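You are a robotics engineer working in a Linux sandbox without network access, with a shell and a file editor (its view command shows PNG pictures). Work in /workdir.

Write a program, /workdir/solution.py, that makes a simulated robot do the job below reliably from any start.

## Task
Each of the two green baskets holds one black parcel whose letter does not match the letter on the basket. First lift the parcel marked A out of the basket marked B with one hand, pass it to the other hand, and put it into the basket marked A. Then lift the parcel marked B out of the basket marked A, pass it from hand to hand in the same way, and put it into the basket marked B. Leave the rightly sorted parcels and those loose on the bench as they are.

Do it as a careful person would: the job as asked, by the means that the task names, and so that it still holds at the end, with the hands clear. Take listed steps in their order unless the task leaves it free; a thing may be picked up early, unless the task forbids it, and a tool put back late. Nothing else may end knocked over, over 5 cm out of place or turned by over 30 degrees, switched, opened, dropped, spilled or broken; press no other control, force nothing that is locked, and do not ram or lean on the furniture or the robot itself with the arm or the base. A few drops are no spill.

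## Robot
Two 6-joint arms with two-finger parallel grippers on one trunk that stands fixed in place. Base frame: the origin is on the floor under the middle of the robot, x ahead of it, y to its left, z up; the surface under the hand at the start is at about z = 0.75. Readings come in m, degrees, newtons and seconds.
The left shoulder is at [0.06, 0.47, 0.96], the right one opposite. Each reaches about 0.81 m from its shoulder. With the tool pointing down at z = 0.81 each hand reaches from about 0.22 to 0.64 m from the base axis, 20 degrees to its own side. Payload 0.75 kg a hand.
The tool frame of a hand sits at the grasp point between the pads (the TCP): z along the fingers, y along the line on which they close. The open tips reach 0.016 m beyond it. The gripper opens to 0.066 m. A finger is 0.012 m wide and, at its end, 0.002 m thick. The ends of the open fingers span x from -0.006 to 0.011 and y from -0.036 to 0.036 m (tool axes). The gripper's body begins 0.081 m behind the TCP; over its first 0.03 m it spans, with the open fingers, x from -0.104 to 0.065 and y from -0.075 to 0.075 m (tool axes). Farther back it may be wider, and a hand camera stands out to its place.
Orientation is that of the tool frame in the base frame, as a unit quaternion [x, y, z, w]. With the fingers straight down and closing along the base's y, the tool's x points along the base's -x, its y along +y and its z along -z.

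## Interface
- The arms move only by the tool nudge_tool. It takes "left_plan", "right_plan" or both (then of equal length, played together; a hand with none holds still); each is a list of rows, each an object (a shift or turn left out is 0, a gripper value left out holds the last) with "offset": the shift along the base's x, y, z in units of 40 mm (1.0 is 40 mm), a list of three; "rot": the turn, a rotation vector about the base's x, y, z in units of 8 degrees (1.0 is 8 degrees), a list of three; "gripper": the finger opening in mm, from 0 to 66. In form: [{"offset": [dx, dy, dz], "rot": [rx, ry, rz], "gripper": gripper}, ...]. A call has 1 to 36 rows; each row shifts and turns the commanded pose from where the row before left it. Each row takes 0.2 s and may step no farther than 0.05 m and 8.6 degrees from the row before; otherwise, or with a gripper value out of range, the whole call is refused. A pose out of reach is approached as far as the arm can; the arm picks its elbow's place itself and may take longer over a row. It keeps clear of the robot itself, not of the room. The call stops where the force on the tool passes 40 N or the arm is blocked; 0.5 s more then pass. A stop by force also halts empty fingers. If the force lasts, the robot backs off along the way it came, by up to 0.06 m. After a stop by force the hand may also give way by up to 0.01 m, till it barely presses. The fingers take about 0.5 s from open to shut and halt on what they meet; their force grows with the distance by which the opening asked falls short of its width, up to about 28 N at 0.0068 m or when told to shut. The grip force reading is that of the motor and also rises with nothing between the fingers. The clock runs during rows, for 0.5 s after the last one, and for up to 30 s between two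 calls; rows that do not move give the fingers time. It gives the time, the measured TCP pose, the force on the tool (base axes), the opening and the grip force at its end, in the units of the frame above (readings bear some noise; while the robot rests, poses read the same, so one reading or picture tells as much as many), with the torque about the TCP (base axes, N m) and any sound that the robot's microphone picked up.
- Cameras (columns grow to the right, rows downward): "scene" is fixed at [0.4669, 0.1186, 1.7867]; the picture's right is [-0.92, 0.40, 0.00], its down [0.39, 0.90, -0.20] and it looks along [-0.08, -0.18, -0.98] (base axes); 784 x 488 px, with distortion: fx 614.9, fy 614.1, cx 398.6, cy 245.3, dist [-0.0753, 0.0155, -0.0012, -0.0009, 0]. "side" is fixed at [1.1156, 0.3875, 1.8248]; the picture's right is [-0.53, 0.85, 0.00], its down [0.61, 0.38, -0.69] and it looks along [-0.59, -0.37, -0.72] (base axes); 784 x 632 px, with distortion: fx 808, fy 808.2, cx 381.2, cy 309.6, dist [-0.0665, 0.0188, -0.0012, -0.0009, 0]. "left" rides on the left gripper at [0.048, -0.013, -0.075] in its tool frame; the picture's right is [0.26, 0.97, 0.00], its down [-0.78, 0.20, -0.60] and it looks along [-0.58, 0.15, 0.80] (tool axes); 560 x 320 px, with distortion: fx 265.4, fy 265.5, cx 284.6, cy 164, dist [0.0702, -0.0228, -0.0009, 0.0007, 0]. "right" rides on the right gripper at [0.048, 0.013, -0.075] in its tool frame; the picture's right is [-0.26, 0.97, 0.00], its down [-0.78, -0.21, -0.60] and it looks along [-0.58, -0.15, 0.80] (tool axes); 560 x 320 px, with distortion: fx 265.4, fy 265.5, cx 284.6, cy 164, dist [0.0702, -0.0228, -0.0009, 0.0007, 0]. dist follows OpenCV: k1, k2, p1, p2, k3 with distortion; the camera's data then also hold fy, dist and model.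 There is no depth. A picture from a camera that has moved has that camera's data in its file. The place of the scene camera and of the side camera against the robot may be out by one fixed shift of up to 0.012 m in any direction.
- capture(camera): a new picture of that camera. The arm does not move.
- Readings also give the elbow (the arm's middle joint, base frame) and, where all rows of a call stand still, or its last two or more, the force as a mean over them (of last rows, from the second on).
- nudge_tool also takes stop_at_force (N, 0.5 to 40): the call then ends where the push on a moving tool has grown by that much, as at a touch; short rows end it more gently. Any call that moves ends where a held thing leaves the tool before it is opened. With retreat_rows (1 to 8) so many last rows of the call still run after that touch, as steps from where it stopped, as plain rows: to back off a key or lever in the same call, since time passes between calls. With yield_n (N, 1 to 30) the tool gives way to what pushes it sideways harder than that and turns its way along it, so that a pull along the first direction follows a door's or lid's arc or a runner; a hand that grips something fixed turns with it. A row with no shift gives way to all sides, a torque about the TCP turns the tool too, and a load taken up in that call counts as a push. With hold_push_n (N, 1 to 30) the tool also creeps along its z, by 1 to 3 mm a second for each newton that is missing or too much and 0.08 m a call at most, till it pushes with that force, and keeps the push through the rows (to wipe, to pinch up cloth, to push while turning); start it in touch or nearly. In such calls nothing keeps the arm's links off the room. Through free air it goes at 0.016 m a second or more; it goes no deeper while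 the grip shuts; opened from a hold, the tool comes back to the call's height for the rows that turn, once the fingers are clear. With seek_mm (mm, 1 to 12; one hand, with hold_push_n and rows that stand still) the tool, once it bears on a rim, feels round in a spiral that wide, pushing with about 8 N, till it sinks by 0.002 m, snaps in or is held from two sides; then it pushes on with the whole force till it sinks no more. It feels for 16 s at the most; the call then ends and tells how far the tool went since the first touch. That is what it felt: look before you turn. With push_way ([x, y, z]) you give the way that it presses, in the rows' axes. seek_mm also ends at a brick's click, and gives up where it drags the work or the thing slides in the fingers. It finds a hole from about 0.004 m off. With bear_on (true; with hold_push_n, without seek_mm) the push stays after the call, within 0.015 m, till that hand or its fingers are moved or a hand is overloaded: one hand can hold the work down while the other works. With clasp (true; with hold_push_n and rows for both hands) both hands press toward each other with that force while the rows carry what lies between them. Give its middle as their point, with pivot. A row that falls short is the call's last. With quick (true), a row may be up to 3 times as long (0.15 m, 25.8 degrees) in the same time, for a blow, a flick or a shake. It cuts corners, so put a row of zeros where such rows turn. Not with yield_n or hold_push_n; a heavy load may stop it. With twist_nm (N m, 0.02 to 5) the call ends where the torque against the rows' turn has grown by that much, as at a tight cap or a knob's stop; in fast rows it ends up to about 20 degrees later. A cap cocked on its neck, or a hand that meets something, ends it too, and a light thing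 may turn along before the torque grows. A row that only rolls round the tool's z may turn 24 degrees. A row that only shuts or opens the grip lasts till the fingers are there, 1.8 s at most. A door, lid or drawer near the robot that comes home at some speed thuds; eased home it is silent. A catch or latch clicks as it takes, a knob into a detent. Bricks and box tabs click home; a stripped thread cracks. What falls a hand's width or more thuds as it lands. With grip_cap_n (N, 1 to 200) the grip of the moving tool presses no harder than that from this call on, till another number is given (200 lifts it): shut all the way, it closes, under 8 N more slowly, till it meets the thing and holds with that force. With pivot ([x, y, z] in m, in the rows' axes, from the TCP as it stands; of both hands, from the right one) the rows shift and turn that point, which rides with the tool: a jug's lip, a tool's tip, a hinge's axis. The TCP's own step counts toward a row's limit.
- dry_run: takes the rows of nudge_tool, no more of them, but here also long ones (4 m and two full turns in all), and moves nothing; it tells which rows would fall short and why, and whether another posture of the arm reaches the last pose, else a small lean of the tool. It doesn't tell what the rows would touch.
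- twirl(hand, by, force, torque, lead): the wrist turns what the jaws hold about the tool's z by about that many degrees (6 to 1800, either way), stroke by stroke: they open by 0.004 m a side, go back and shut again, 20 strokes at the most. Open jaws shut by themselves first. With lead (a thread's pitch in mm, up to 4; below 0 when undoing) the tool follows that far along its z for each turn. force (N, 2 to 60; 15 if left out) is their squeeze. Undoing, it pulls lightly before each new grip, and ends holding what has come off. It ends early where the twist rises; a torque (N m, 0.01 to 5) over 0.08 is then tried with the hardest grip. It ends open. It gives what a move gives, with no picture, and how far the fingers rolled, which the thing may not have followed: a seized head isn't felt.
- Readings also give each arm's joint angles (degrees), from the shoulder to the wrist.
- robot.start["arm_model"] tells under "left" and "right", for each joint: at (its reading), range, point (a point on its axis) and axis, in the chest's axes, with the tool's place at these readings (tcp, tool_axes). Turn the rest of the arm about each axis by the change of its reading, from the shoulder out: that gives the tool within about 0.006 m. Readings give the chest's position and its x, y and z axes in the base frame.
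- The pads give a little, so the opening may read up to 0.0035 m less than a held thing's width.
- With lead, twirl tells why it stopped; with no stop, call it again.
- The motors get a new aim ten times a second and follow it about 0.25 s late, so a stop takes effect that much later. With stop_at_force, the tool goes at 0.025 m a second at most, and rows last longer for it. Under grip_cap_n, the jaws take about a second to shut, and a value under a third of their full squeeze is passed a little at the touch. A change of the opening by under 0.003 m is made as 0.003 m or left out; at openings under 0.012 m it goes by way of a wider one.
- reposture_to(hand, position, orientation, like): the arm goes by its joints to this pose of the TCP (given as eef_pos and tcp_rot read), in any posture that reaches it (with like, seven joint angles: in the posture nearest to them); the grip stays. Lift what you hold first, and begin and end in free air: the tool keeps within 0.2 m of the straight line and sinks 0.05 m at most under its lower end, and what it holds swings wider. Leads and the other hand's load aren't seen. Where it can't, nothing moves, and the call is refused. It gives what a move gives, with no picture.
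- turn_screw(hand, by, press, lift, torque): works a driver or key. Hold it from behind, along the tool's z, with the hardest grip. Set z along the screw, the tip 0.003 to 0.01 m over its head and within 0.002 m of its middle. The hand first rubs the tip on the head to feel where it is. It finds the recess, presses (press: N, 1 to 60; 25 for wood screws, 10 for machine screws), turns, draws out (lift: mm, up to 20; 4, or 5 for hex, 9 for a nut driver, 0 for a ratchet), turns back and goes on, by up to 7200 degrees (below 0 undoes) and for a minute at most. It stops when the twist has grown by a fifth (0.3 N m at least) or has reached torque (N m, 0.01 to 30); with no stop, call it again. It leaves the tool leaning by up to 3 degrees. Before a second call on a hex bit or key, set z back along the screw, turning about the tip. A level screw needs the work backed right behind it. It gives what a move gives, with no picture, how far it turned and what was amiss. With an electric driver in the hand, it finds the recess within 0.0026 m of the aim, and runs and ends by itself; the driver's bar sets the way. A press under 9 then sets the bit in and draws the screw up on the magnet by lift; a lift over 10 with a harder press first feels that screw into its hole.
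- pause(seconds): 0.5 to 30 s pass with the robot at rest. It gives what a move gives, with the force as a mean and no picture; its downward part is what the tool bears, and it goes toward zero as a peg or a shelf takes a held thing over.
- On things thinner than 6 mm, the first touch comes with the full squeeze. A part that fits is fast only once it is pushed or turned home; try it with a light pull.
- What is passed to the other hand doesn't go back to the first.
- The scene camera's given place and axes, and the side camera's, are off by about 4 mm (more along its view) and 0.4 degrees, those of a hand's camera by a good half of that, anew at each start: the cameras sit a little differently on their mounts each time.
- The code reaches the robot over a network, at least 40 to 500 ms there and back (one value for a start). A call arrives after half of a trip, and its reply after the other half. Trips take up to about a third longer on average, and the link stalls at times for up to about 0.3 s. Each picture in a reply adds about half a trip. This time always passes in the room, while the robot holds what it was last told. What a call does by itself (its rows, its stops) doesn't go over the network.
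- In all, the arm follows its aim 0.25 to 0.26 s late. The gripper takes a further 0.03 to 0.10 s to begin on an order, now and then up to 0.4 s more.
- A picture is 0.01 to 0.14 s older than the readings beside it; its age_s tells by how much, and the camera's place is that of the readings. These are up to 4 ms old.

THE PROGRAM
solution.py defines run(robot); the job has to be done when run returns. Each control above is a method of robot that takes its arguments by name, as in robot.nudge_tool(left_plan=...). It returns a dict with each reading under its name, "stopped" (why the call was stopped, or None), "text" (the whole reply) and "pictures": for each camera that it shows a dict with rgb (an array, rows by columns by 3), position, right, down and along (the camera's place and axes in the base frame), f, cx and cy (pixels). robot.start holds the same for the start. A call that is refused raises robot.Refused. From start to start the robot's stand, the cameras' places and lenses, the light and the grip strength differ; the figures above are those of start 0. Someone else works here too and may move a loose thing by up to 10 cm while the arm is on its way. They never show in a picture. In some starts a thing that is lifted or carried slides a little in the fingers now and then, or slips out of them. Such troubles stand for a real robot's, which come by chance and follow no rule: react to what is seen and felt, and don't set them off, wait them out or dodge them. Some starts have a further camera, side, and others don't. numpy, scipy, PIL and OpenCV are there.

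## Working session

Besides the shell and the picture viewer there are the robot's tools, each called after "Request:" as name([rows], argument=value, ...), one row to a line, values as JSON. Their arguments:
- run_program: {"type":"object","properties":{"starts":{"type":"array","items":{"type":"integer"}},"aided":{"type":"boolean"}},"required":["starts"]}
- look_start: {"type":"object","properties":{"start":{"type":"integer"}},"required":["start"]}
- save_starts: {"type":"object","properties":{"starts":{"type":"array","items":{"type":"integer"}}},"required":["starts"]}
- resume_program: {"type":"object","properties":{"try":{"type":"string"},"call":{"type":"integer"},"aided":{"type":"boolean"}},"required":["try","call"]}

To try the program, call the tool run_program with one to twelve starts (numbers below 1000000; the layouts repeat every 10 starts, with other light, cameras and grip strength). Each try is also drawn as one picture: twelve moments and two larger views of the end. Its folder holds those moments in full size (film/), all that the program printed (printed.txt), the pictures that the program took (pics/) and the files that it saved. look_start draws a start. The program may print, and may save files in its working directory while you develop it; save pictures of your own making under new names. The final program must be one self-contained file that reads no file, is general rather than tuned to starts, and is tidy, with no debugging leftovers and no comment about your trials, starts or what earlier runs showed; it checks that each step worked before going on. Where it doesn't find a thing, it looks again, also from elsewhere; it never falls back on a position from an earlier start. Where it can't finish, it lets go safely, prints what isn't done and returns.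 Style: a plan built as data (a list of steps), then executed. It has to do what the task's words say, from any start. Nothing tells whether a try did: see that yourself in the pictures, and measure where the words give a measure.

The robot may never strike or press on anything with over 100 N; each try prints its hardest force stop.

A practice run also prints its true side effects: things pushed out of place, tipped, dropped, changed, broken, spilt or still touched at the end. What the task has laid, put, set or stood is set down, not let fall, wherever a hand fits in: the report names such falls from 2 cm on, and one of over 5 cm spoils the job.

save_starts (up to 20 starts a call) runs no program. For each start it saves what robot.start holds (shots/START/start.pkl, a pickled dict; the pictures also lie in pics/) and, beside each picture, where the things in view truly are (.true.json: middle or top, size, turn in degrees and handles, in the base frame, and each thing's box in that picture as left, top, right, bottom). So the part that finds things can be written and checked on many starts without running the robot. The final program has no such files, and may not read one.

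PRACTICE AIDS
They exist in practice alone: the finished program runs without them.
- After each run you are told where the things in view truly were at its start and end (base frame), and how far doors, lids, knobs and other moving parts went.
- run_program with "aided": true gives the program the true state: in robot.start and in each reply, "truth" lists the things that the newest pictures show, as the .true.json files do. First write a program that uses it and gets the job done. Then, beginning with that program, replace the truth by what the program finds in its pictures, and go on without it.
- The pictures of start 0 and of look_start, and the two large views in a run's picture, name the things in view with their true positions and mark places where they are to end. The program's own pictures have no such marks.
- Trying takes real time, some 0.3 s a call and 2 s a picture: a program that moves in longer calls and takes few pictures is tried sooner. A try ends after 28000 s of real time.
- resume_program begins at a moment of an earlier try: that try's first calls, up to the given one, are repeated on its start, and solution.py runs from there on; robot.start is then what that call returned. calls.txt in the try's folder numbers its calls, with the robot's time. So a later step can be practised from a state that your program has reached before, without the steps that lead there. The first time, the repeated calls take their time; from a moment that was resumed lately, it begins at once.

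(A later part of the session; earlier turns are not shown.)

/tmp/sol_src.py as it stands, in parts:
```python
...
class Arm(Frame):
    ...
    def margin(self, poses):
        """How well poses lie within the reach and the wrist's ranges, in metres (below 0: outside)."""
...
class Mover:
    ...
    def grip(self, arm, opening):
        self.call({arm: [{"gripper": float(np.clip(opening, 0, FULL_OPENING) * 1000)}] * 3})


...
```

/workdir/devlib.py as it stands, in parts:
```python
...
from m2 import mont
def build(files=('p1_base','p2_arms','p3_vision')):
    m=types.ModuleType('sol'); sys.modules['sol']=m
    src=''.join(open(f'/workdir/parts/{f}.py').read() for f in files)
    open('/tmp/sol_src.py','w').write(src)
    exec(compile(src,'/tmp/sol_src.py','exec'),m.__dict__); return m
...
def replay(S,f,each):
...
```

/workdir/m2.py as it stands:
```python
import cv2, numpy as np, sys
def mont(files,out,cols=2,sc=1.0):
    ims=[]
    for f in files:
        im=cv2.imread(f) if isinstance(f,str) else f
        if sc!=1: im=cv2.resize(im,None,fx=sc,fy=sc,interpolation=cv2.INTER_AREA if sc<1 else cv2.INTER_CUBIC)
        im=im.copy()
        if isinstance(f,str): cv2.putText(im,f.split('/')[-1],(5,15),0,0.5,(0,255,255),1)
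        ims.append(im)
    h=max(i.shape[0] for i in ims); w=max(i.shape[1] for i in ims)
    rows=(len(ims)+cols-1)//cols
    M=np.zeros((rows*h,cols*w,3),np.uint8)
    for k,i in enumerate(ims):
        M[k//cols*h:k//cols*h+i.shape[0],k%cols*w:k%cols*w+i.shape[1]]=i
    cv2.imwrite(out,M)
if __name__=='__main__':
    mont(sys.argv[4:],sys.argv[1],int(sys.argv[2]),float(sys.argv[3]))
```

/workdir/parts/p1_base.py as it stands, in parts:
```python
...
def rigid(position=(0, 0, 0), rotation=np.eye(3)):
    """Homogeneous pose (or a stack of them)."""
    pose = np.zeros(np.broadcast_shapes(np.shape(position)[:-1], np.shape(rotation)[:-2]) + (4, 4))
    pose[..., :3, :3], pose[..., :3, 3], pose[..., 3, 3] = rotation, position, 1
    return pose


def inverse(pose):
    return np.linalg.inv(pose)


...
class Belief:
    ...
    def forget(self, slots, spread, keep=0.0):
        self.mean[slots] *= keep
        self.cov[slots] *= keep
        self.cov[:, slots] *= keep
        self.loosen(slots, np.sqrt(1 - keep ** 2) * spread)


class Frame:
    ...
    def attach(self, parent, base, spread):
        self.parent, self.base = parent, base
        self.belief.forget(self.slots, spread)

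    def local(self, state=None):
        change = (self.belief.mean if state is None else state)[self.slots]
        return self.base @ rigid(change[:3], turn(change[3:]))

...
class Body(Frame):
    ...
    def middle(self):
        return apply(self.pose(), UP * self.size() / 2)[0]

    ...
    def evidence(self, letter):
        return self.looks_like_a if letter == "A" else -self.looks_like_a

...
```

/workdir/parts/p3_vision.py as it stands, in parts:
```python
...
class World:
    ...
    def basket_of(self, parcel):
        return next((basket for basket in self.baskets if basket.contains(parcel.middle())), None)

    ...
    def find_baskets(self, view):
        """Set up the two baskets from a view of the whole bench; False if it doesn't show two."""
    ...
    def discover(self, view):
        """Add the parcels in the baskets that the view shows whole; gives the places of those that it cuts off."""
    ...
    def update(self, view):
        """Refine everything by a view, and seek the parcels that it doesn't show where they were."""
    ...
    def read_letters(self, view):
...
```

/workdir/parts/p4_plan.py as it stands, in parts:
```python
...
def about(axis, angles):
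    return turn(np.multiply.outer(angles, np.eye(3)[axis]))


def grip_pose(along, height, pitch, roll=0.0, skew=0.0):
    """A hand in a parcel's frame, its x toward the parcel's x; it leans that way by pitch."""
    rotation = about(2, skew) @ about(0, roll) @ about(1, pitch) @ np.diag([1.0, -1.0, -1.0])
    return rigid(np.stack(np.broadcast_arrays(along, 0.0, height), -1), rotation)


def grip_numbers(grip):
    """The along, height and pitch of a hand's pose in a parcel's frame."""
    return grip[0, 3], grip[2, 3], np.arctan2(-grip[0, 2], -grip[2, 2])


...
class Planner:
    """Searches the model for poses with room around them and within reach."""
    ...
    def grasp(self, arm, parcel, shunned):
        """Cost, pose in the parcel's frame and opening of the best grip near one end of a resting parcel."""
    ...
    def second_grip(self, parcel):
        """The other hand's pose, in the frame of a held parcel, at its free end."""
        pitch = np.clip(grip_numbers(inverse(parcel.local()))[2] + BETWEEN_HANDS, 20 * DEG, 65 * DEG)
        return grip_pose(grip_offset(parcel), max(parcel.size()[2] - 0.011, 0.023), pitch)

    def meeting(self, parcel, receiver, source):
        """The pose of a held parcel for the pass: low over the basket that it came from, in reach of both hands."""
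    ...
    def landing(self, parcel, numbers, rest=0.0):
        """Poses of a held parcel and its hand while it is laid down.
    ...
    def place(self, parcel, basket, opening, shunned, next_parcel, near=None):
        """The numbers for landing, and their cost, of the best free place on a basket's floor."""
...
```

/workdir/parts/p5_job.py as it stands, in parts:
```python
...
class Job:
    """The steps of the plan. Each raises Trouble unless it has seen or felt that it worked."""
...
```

View /workdir/view/a.png

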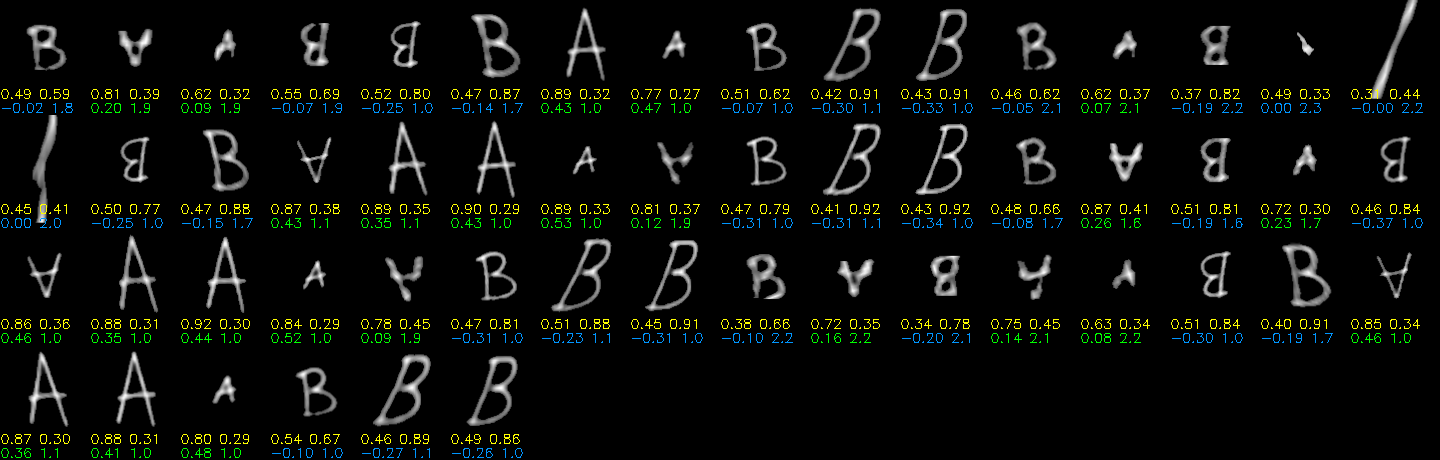

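```bash
cd /workdir && wc -l parts/*.py && cat > t_plan.py <<'E'
from devlib import *
S=build(('p1_base','p2_arms','p3_vision','p4_plan','p5_job')); np.set_printoptions(suppress=True,precision=3)
def each(w,c,v,rgb):
    if not w.baskets: w.find_baskets(v)
    else: w.update(v)
    w.discover(v); w.read_letters(v)
for f in sys.argv[1:]:
    w,T=replay(S,f,each); P=S.Planner(w)
    B,A=sorted(w.baskets,key=lambda b:b.looks_like_a)
    ps=[max([p for p in w.parcels if w.basket_of(p) is s],key=lambda p:p.evidence(l)) for l,s in (('A',B),('B',A))]
    for p,src,dst,nxt in ((ps[0],B,A,ps[1]),(ps[1],A,B,None)):
        g=min(w.arms,key=lambda a:np.linalg.norm(a.shoulder-p.middle())); r=w.arms[1-w.arms.index(g)]
        t=time.time(); c,grip,o=P.grasp(g,p,[]); print('grasp',g.name,round(c,2),grip[:3,3],grip[:3,2],o,round(time.time()-t,1))
        if grip[0,0]<0: grip=S.rigid(rotation=S.about(2,np.pi))@grip
        p.attach(g,S.inverse(S.grip_pose(*S.grip_numbers(grip))),S.Job.HELD)
        m=P.meeting(p,r,src); G=m@S.inverse(p.local()); R=m@P.second_grip(p); print(' meet',m[:3,3],m[:3,0],g.margin(G),r.margin(R))
        r.base=R; w.belief.forget(r.slots,r.ERROR); p.attach(r,S.inverse(P.second_grip(p)),S.Job.HELD)
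        for k in range(2):
            t=time.time(); n,c=P.place(p,dst,0.058,[],nxt); print(' place',round(c,2),n[:2]-dst.middle()[:2],np.degrees(n[2:]),np.degrees(S.grip_numbers(S.inverse(p.local()))[2]),r.margin(P.landing(p,n)[1]),round(time.time()-t,1))
        p.attach(w.bench,S.rigid((*n[:2],.004),S.about(2,n[2])),w.RESTING)
E
python t_plan.py runs/009_start{1,12,19}
```

```text
   22 parts/dev_log.py
   70 parts/dev_tail.py
  227 parts/p1_base.py
  190 parts/p2_arms.py
  393 parts/p3_vision.py
  195 parts/p4_plan.py
  341 parts/p5_job.py
 1438 total
grasp right 0.12 [-0.032  0.     0.027] [ 0.098  0.002 -0.995] 0.066 0.9
 meet [ 0.388 -0.151  0.893] [-0.078  0.993 -0.09 ] 0.06213387584062744 0.024975953153418495
 place 0.94 [ 0.083 -0.043] [88.115 -7.939 13.332] 36.35289046763787 0.013475645525647506 1.7
 place 0.93 [ 0.083 -0.046] [87.184 -8.417  9.481] 36.35289046763787 0.01816890786068215 1.5
grasp left 0.21 [ 0.032 -0.     0.028] [-0.115  0.001 -0.993] 0.066 1.1
 meet [0.392 0.027 0.894] [ 0.009 -1.    -0.006] 0.03995339712382715 0.05741908320704852
 place 0.02 [-0.053  0.025] [-10.713  -0.023   7.921] 35.39071581307589 0.03162434373236809 1.1
 place 0.02 [-0.05   0.032] [-15.875   0.076   7.659] 35.39071581307589 0.03413493935845713 1.1
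grasp right 0.13 [ 0.033 -0.     0.027] [-0.107 -0.001 -0.994] 0.066 0.8
 meet [ 0.345 -0.102  0.895] [0.003 1.    0.001] 0.04525785404161256 0.054934365815116175
 place 1.03 [ 0.083 -0.046] [88.356 -7.344 10.543] 35.879914163549216 0.04528839562503689 1.7
 place 1.14 [ 0.084 -0.031] [180.396   0.712  11.461] 35.879914163549216 0.048071197891524926 1.7
grasp left 0.47 [ 0.038 -0.     0.027] [-0.121  0.002 -0.993] 0.0659958700125753 1.3
 meet [0.345 0.08  0.895] [-0.001 -1.    -0.005] 0.04317251835647454 0.05228564935632954
 place 0.03 [-0.053  0.023] [-8.553  0.002  7.099] 35.0745387899969 0.03802691550668511 1.1
 place 0.03 [-0.055  0.011] [-4.668 -0.066  7.141] 35.0745387899969 0.03156167421014864 1.2
grasp right 0.2 [ 0.033 -0.     0.025] [-0.09  -0.    -0.996] 0.066 0.9
 meet [ 0.402 -0.108  0.892] [-0.009  1.    -0.012] 0.054534496384268355 0.031475261106410746
 place 1.19 [ 0.085 -0.045] [88.6   -9.219 13.189] 36.85100336786815 0.03384012325443608 1.5
 place 1.47 [ 0.082 -0.034] [180.357   3.026  15.579] 36.85100336786815 0.041139964233518844 1.7
grasp left 0.39 [ 0.037 -0.     0.026] [-0.107 -0.    -0.994] 0.066 1.2
 meet [0.402 0.073 0.893] [ 0.001 -1.    -0.001] 0.05005517142877505 0.051945425656024447
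 place 0.04 [-0.073  0.03 ] [-54.933   0.448   6.444] 35.86483366341669 0.08024238942843197 1.1
 place 0.04 [-0.059  0.036] [-24.69    0.101   8.969] 35.86483366341669 0.023253367605979958 1.1
```

Request:
run_program(starts=[0,1], aided=true)

```text
start 0: the program ran to its end; ended at 166 s after 99 calls; force stops 0; side effects: none; picture: runs/010_start0/film.png
truly, at the start (base frame, m): 11 by 5 by 3 cm boxed parcel middle [0.42, -0.13, 0.77], turned -90.0 degrees; basket middle [0.48, 0.13, 0.799], turned -90.0 degrees; 11 by 5 by 4 cm bundled parcel middle [0.47, 0.11, 0.775], turned -90.0 degrees; basket middle [0.48, -0.151, 0.8], turned -90.0 degrees; 11 by 7 by 5 cm bundled parcel middle [0.371, 0.081, 0.778], turned -91.0 degrees; parcel scale tare button middle [0.364, 0.305, 0.769], slid to -0.0 (shut 0.0, open 0.002); 13 by 7 by 5 cm bundled parcel middle [0.55, -0.192, 0.778], turned -92.0 degrees; 8 by 6 by 3 cm boxed parcel middle [0.575, 0.185, 0.767], turned -90.0 degrees; parcel scale middle [0.45, 0.36, 0.759], turned -90.0 degrees; 13 by 6 by 4 cm bundled parcel middle [0.576, -0.391, 0.772], turned -62.0 degrees
truly, at the end (base frame, m): 11 by 5 by 3 cm boxed parcel middle [0.427, 0.205, 0.77], turned -176.0 degrees; basket middle [0.48, 0.13, 0.799], turned -90.0 degrees; 11 by 5 by 4 cm bundled parcel middle [0.432, -0.148, 0.775], turned 91.0 degrees; basket middle [0.48, -0.151, 0.8], turned -90.0 degrees; unsealed soft mailer middle [0.42, 0.618, 0.765], turned -90.0 degrees; parcel scale middle [0.45, 0.36, 0.759], turned -90.0 degrees; parcel scale tare button middle [0.364, 0.305, 0.769], slid to -0.0 (shut 0.0, open 0.002); 13 by 6 by 4 cm bundled parcel middle [0.576, -0.391, 0.772], turned -62.0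 degrees; 10 by 8 by 4 cm soft parcel middle [0.65, -0.543, 0.768], turned -55.0 degrees; 13 by 7 by 5 cm bundled parcel middle [0.55, -0.192, 0.778], turned -92.0 degrees; 11 by 7 by 3 cm soft parcel middle [0.682, -0.364, 0.763], turned -133.0 degrees; 8 by 6 by 3 cm boxed parcel middle [0.575, 0.185, 0.767], turned -90.0 degrees; 9 by 7 by 4 cm soft parcel middle [0.731, -0.48, 0.783], turned -23.0 degrees
truly, parts that move: parcel scale tare button slides from 0 (shut) to 2 (open) mm: -0 at the start, -0 to -0 on the way, -0 at the end; label printer print key slides from 0 (shut) to 2 (open) mm: -0 at the start, -0 to -0 on the way, -0 at the end; label printer power key slides from 0 (shut) to 2 (open) mm: -0 at the start, -0 to -0 on the way, -0 at the end
Both parcels lie in their baskets.

start 1: the program ran to its end; ended at 161 s after 104 calls; force stops 0; side effects: none; picture: runs/010_start1/film.png
truly, at the start (base frame, m): 11 by 5 by 3 cm boxed parcel middle [0.42, -0.18, 0.77], turned -90.0 degrees; basket middle [0.48, 0.08, 0.799], turned -90.0 degrees; 11 by 5 by 4 cm bundled parcel middle [0.47, 0.06, 0.775], turned -90.0 degrees; basket middle [0.48, -0.201, 0.8], turned -90.0 degrees; 11 by 7 by 5 cm bundled parcel middle [0.371, 0.031, 0.778], turned -91.0 degrees; parcel scale tare button middle [0.364, 0.255, 0.769], slid to -0.0 (shut 0.0, open 0.002); 13 by 7 by 5 cm bundled parcel middle [0.55, -0.242, 0.778], turned -92.0 degrees; 8 by 6 by 3 cm boxed parcel middle [0.575, 0.135, 0.767], turned -90.0 degrees; parcel scale middle [0.45, 0.31, 0.759], turned -90.0 degrees; 13 by 6 by 4 cm bundled parcel middle [0.576, -0.441, 0.772], turned -62.0 degrees
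truly, at the end (base frame, m): 11 by 5 by 3 cm boxed parcel middle [0.553, 0.032, 0.77], turned -99.0 degrees; basket middle [0.48, 0.08, 0.799], turned -90.0 degrees; 11 by 5 by 4 cm bundled parcel middle [0.418, -0.182, 0.775], turned -3.0 degrees; basket middle [0.48, -0.201, 0.8], turned -90.0 degrees; unsealed soft mailer middle [0.42, 0.568, 0.765], turned -90.0 degrees; parcel scale middle [0.45, 0.31, 0.759], turned -90.0 degrees; parcel scale tare button middle [0.364, 0.255, 0.769], slid to -0.0 (shut 0.0, open 0.002); 13 by 6 by 4 cm bundled parcel middle [0.576, -0.441, 0.772], turned -62.0 degrees; label printer print key middle [0.652, 0.55, 0.833], slid to -0.0 (shut 0.0, open 0.002); label printer power key middle [0.652, 0.63, 0.833], slid to -0.0 (shut 0.0, open 0.002); 13 by 7 by 5 cm bundled parcel middle [0.55, -0.242, 0.778], turned -92.0 degrees; 10 by 8 by 4 cm soft parcel middle [0.65, -0.593, 0.768], turned -55.0 degrees; 11 by 7 by 3 cm soft parcel middle [0.682, -0.414, 0.763], turned -133.0 degrees; label printer middle [0.717, 0.59, 0.791], turned -90.0 degrees
truly, parts that move: parcel scale tare button slides from 0 (shut) to 2 (open) mm: -0 at the start, -0 to -0 on the way, -0 at the end; label printer print key slides from 0 (shut) to 2 (open) mm: -0 at the start, -0 to -0 on the way, -0 at the end; label printer power key slides from 0 (shut) to 2 (open) mm: -0 at the start, -0 to -0 on the way, -0 at the end
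Both parcels lie in their baskets.
```

```bash
cd /workdir && cut -c1-210 runs/010_start0/out.txt
```

```text
== survey call 0 t=0
  look 6 right err[-2  6 -2][-4.1 -1.3 -2.3] K0:0.71 p136:0.93 
  look 8 right err[-4 -3 -1][ 2.  -3.6 -0.3] K1:0.69 p136:0.73 p112:1.00 p110:0.60 p108:0.96 
  seek p110 -> 0.84 at [485 112 774] size [113  62  33]
  look 11 left err[ 3  0 -4][-0.6  2.  -2.1] K0:1.00 K1:0.82 p112:0.89 p110:0.84 
  look 13 left err[0 1 0][-2.2  0.9 -2.6] p136:0.90 p112:0.75 p110:0.84 p72:0.96 
  look 15 left err[-2  1 -1][-2.3 -1.  -0.9] K1:0.94 p72:0.92 
  look 17 left err[-1  0  0][-2.1 -0.6  0. ] K1:0.87 p72:0.96 
  letters [('K0', np.float64(-0.41), [339, 268, 99]), ('K1', np.float64(0.56), [339, 266, 99]), ('p136', np.float64(-0.47), [134, 69, 36]), ('p112', np.float64(0.98), [111, 61, 40]), ('p110', np.float64(-0.6), 
== lift_out call 17 t=32
  grasp right cost 0.26 tcp [428 -95 784] rel [33  0 25] z [-0.1 -0.  -1. ] open 66
    mv 22 right to [427 -95 849] err [-3 -3  5] F [2. 3. 5.]
    mv 23 right to [427 -95 849] err [ 0 -2 -1] F [-15. -18.  -1.]
  seek p136 -> 0.00 at [ 559 -190  776] size [134  69  36]
  look 24 right err[-3 -2 -2][ 0.9 -1.6  0. ] p108:0.82 p136:0.00  | p108 d[8 1 7] yaw1 tilt0/0 sz[104  47  39]
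    mv 25 right to [425 -99 819] err [1 0 1] F [3. 3. 5.]
  look 26 right err[-2 -2 -3][ 0.4 -1.5  0.5] p108:1.00  | p108 d[8 1 7] yaw1 tilt0/0 sz[105  47  38]
    mv 27 right to [426 -98 807] err [ 0 -1  1] F [3. 3. 5.]
    mv 28 right to [425 -98 794] err [-1  0 -1] F [3. 2. 6.]
    mv 29 right to [425 -98 781] err [ 0  0 -1] F [0. 1. 4.]
  grip right 0 -> 46.0
== hand_over call 31 t=54
  seek p136 -> 0.00 at [ 559 -190  776] size [134  69  36]
  look 33 right err[-2 -2 -3][ 0.1 -2.3 -1.1] p112:1.00 p110:0.51 p72:0.58 p136:0.00  | p110 d[14  1 -1] yaw1 tilt0/0 sz[112  62  32]
  meeting [403 -98 897] x [ 0.    1.   -0.01]
  look 35 scene err[ 0 -5 10][ 0.1  0.1 -0.1] K0:1.00 K1:1.00 p136:0.80 p112:0.97 p110:0.64 p108:1.00 p72:0.95  | p110 d[11  0 -1] yaw0 tilt0/0 sz[112  62  32] | p108 d[ 5  0 -2] yaw0 tilt6/6 sz[106  47  38]
  look 38 left err[-1  5  1][ 0.6  1.9 -0.2] K0:0.75 p136:0.80 p108:0.97  | p108 d[ 5  0 -4] yaw1 tilt6/6 sz[106  47  38]
  look 40 left err[1 5 1][ 0.3  1.8 -0.9] K0:0.70 p136:0.75 p108:0.82  | p108 d[ 5  0 -2] yaw1 tilt5/6 sz[106  47  37]
  look 42 left err[1 5 2][ 0.4  1.5 -1. ] K0:0.69 p136:0.83 p108:0.80  | p108 d[ 5  1 -1] yaw1 tilt5/6 sz[106  47  37]
    mv 43 left to [408 -39 950] err [1 0 0] F [-14.  17.  -2.]
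    mv 44 left to [408 -48 940] err [0 1 0] F [-15.  18.  -2.]
    mv 45 left to [407 -56 931] err [ 1 -2  0] F [-17.  19.  -2.]
  grip left 0 -> 45.6
== set_down call 48 t=78
  place cost 2.11 at [-52  73] ang [182.8 -11.7  38. ] grip [31 26] 41.7
  seek p110 -> 0.97 at [469 111 775] size [112  62  32]
  look 51 left err[0 2 0][-1.4 -1.6 -1.1] K1:1.00 p108:0.72 p110:0.97  | p110 d[-1  1  0] yaw-0 tilt0/0 sz[112  62  32] | p108 d[-2  0  3] yaw1 tilt39/40 sz[106  47  37]
  place cost 2.40 at [-50  73] ang [183.4 -12.1  38. ] grip [32 25] 42.5
  look 53 left err[0 2 0][-1.9 -1.7 -1.3] K1:1.00 p108:0.97  | p108 d[-2  0  3] yaw-0 tilt41/43 sz[106  47  36]
  place cost 2.43 at [-49  73] ang [184.  -10.8  39.2] grip [33 25] 44.3
    mv 54 left to [438 188 855] err [-1  0  0] F [ 1. -3.  5.]
    mv 55 left to [402 195 783] err [0 0 4] F [ 3. -2.  8.]
    mv 58 left to [400 197 845] err [ 2 -3  3] F [ 0.  2. -9.]
== confirm call 58 t=100
  look 60 scene err[ 1 -4 10][ 0.2 -0.  -0.1] K0:1.00 K1:1.00 p136:0.78 p112:1.00 p110:0.67 p108:0.97 p72:0.98  | p110 d[-1  2  0] yaw0 tilt0/0 sz[111  61  33] | p108 d[3 0 7] yaw1 tilt0/0 sz[107  47  36]
== lift_out call 60 t=103
  grasp left cost 1.39 tcp [469  77 785] rel [34  0 26] z [-0.05  0.   -1.  ] open 66
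    mv 63 left to [469  77 842] err [0 1 1] F [ 4. -4.  6.]
  look 64 left err[ 3 -2 -3][ 2.4  1.7 -0.1] p110:0.73  | p110 d[-1  1  0] yaw0 tilt0/0 sz[112  61  33]
    mv 65 left to [472  74 812] err [0 0 0] F [ 4. -4.  6.]
  look 66 left err[ 4 -4 -2][ 2.   1.5 -0.1] p110:0.80  | p110 d[-1  1  0] yaw0 tilt0/0 sz[112  61  33]
    mv 67 left to [472  73 798] err [-1  0 -1] F [-18.  19.   3.]
    mv 68 left to [473  73 783] err [-1 -1  0] F [-18.  18.   4.]
  grip left 0 -> 49.5
== hand_over call 70 t=120
  look 72 left err[-1  2 -1][-1.1  1.7 -1.6] p136:0.88 p110:1.00 p112:0.88  | p110 d[ 3 -9 -5] yaw-1 tilt4/0 sz[112  61  32]
  meeting [401  84 898] x [ 0. -1.  0.]
  look 74 scene err[ 2 -4 10][ 0.2 -0.  -0. ] K0:1.00 K1:1.00 p136:0.81 p108:1.00 p72:0.95  | p108 d[4 0 6] yaw1 tilt0/0 sz[107  47  36]
  look 77 right err[-1  3 -6][ 1.6 -4.4  0.7] K1:0.67 p110:0.83 p72:0.98  | p110 d[ 1  9 -7] yaw0 tilt12/2 sz[112  61  33]
  look 79 right err[-1 -1 -5][ 1.3 -4.2 -0.3] K1:0.24 p110:0.92 p72:0.98  | p110 d[ 1 10 -4] yaw0 tilt20/2 sz[112  61  33]
  look 81 right err[ 0 -1 -3][ 1.5 -3.9 -0.9] p110:0.71 p72:0.97 K1:0.50  | p110 d[ 1  8 -2] yaw-0 tilt25/2 sz[112  61  33]
    mv 82 right to [405  37 925] err [0 0 0] F [2. 0. 5.]
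    mv 83 right to [404  46 915] err [-2  0  0] F [-14. -16.   1.]
    mv 84 right to [403  54 905] err [0 1 0] F [-14. -17.   2.]
  grip right 0 -> 48.8
== set_down call 87 t=143
  place cost 0.18 at [-48  10] ang [-90.9  -0.1  20.2] grip [34 22] 20.2
  look 90 right err[0 1 2][ 0.3 -4.  -0.7] p136:0.83 p110:0.82 p108:0.96 p72:0.85  | p110 d[ 2  5 -8] yaw-4 tilt27/44 sz[112  61  32] | p108 d[3 0 6] yaw1 tilt0/0 sz[108  47  35]
  place cost 0.44 at [-45  13] ang [-96.   -1.3  26.2] grip [36 19] 27.6
  look 92 right err[1 0 2][-0.  -4.  -0.2] p136:0.72 p110:0.85 p108:0.98 p72:0.70  | p110 d[ 3  3 -6] yaw-4 tilt28/42 sz[112  61  32] | p108 d[2 0 6] yaw1 tilt0/0 sz[108  47  35]
  place cost 0.67 at [-54   8] ang [-86.6  -0.2  29.7] grip [33 16] 29.7
    mv 93 right to [ 433 -151  839] err [-1  0 -2] F [3. 2. 6.]
    mv 94 right to [ 434 -171  773] err [ 1 -1  4] F [2. 2. 8.]
    mv 97 right to [ 431 -177  831] err [5 5 7] F [-1. -1. -9.]
== confirm call 97 t=162
  look 99 scene err[ 3 -3 11][ 0.3 -0.  -0.1] K0:1.00 K1:1.00 p136:0.84 p112:0.98 p110:0.61 p108:0.97 p72:0.95  | p110 d[5 0 1] yaw-1 tilt0/0 sz[111  60  33] | p108 d[2 0 7] yaw1 tilt0/0 sz[108  47  35]
end t=166 cpu 16
```

View /workdir/runs/010_start0/film.png

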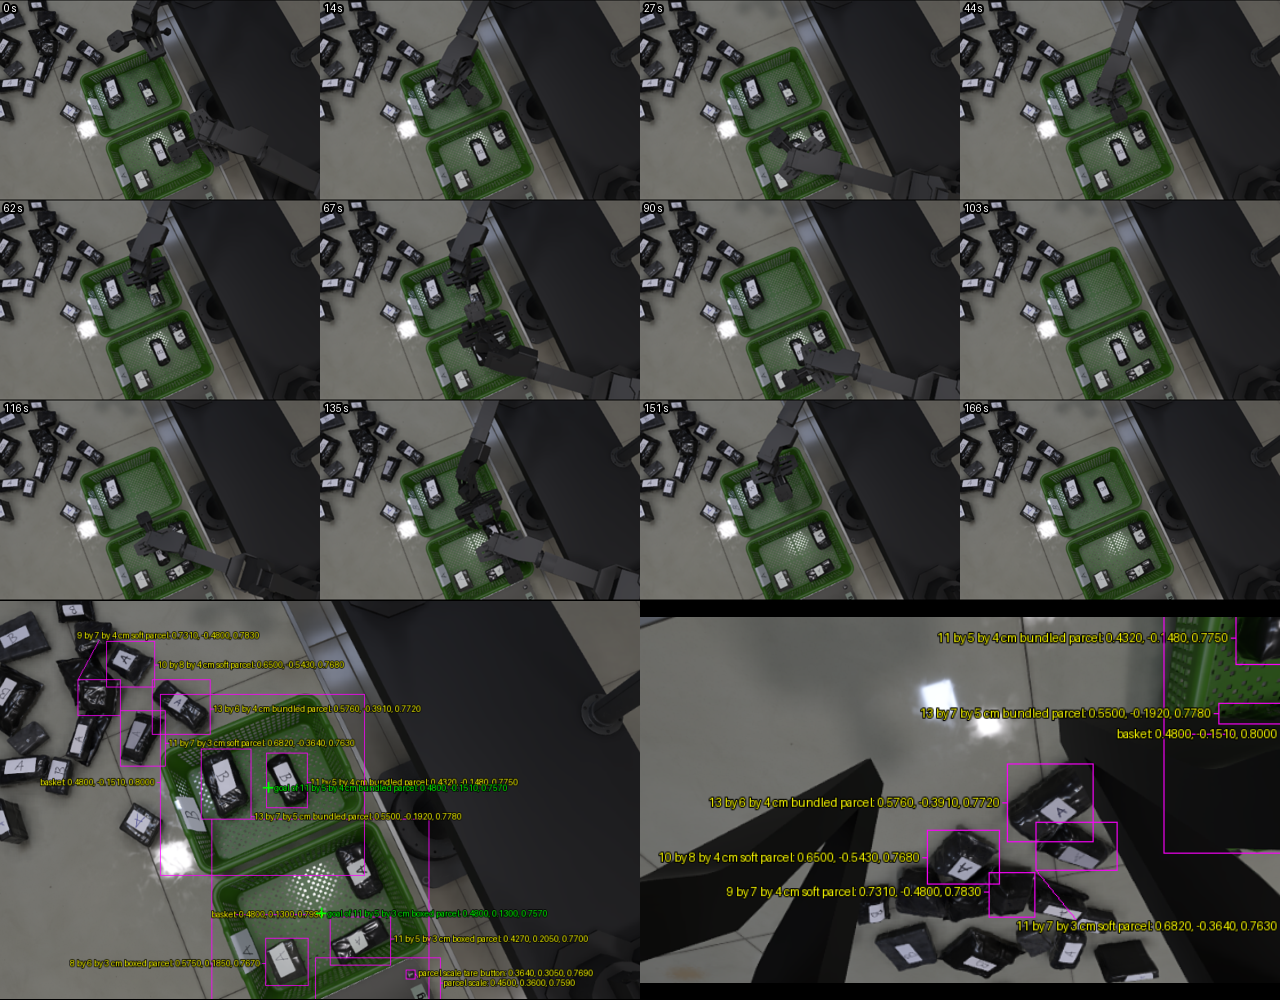

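```bash
cd /workdir && R=runs/010_start0; python m2.py view/a.png 3 1 $R/o004_scene.jpg $R/o008_right.jpg $R/o011_left.jpg $R/o013_left.jpg $R/o024_right.jpg $R/o066_left.jpg $R/o077_right.jpg $R/o081_right.jpg $R/o092_right.jpg
```

```text
(no output)
```

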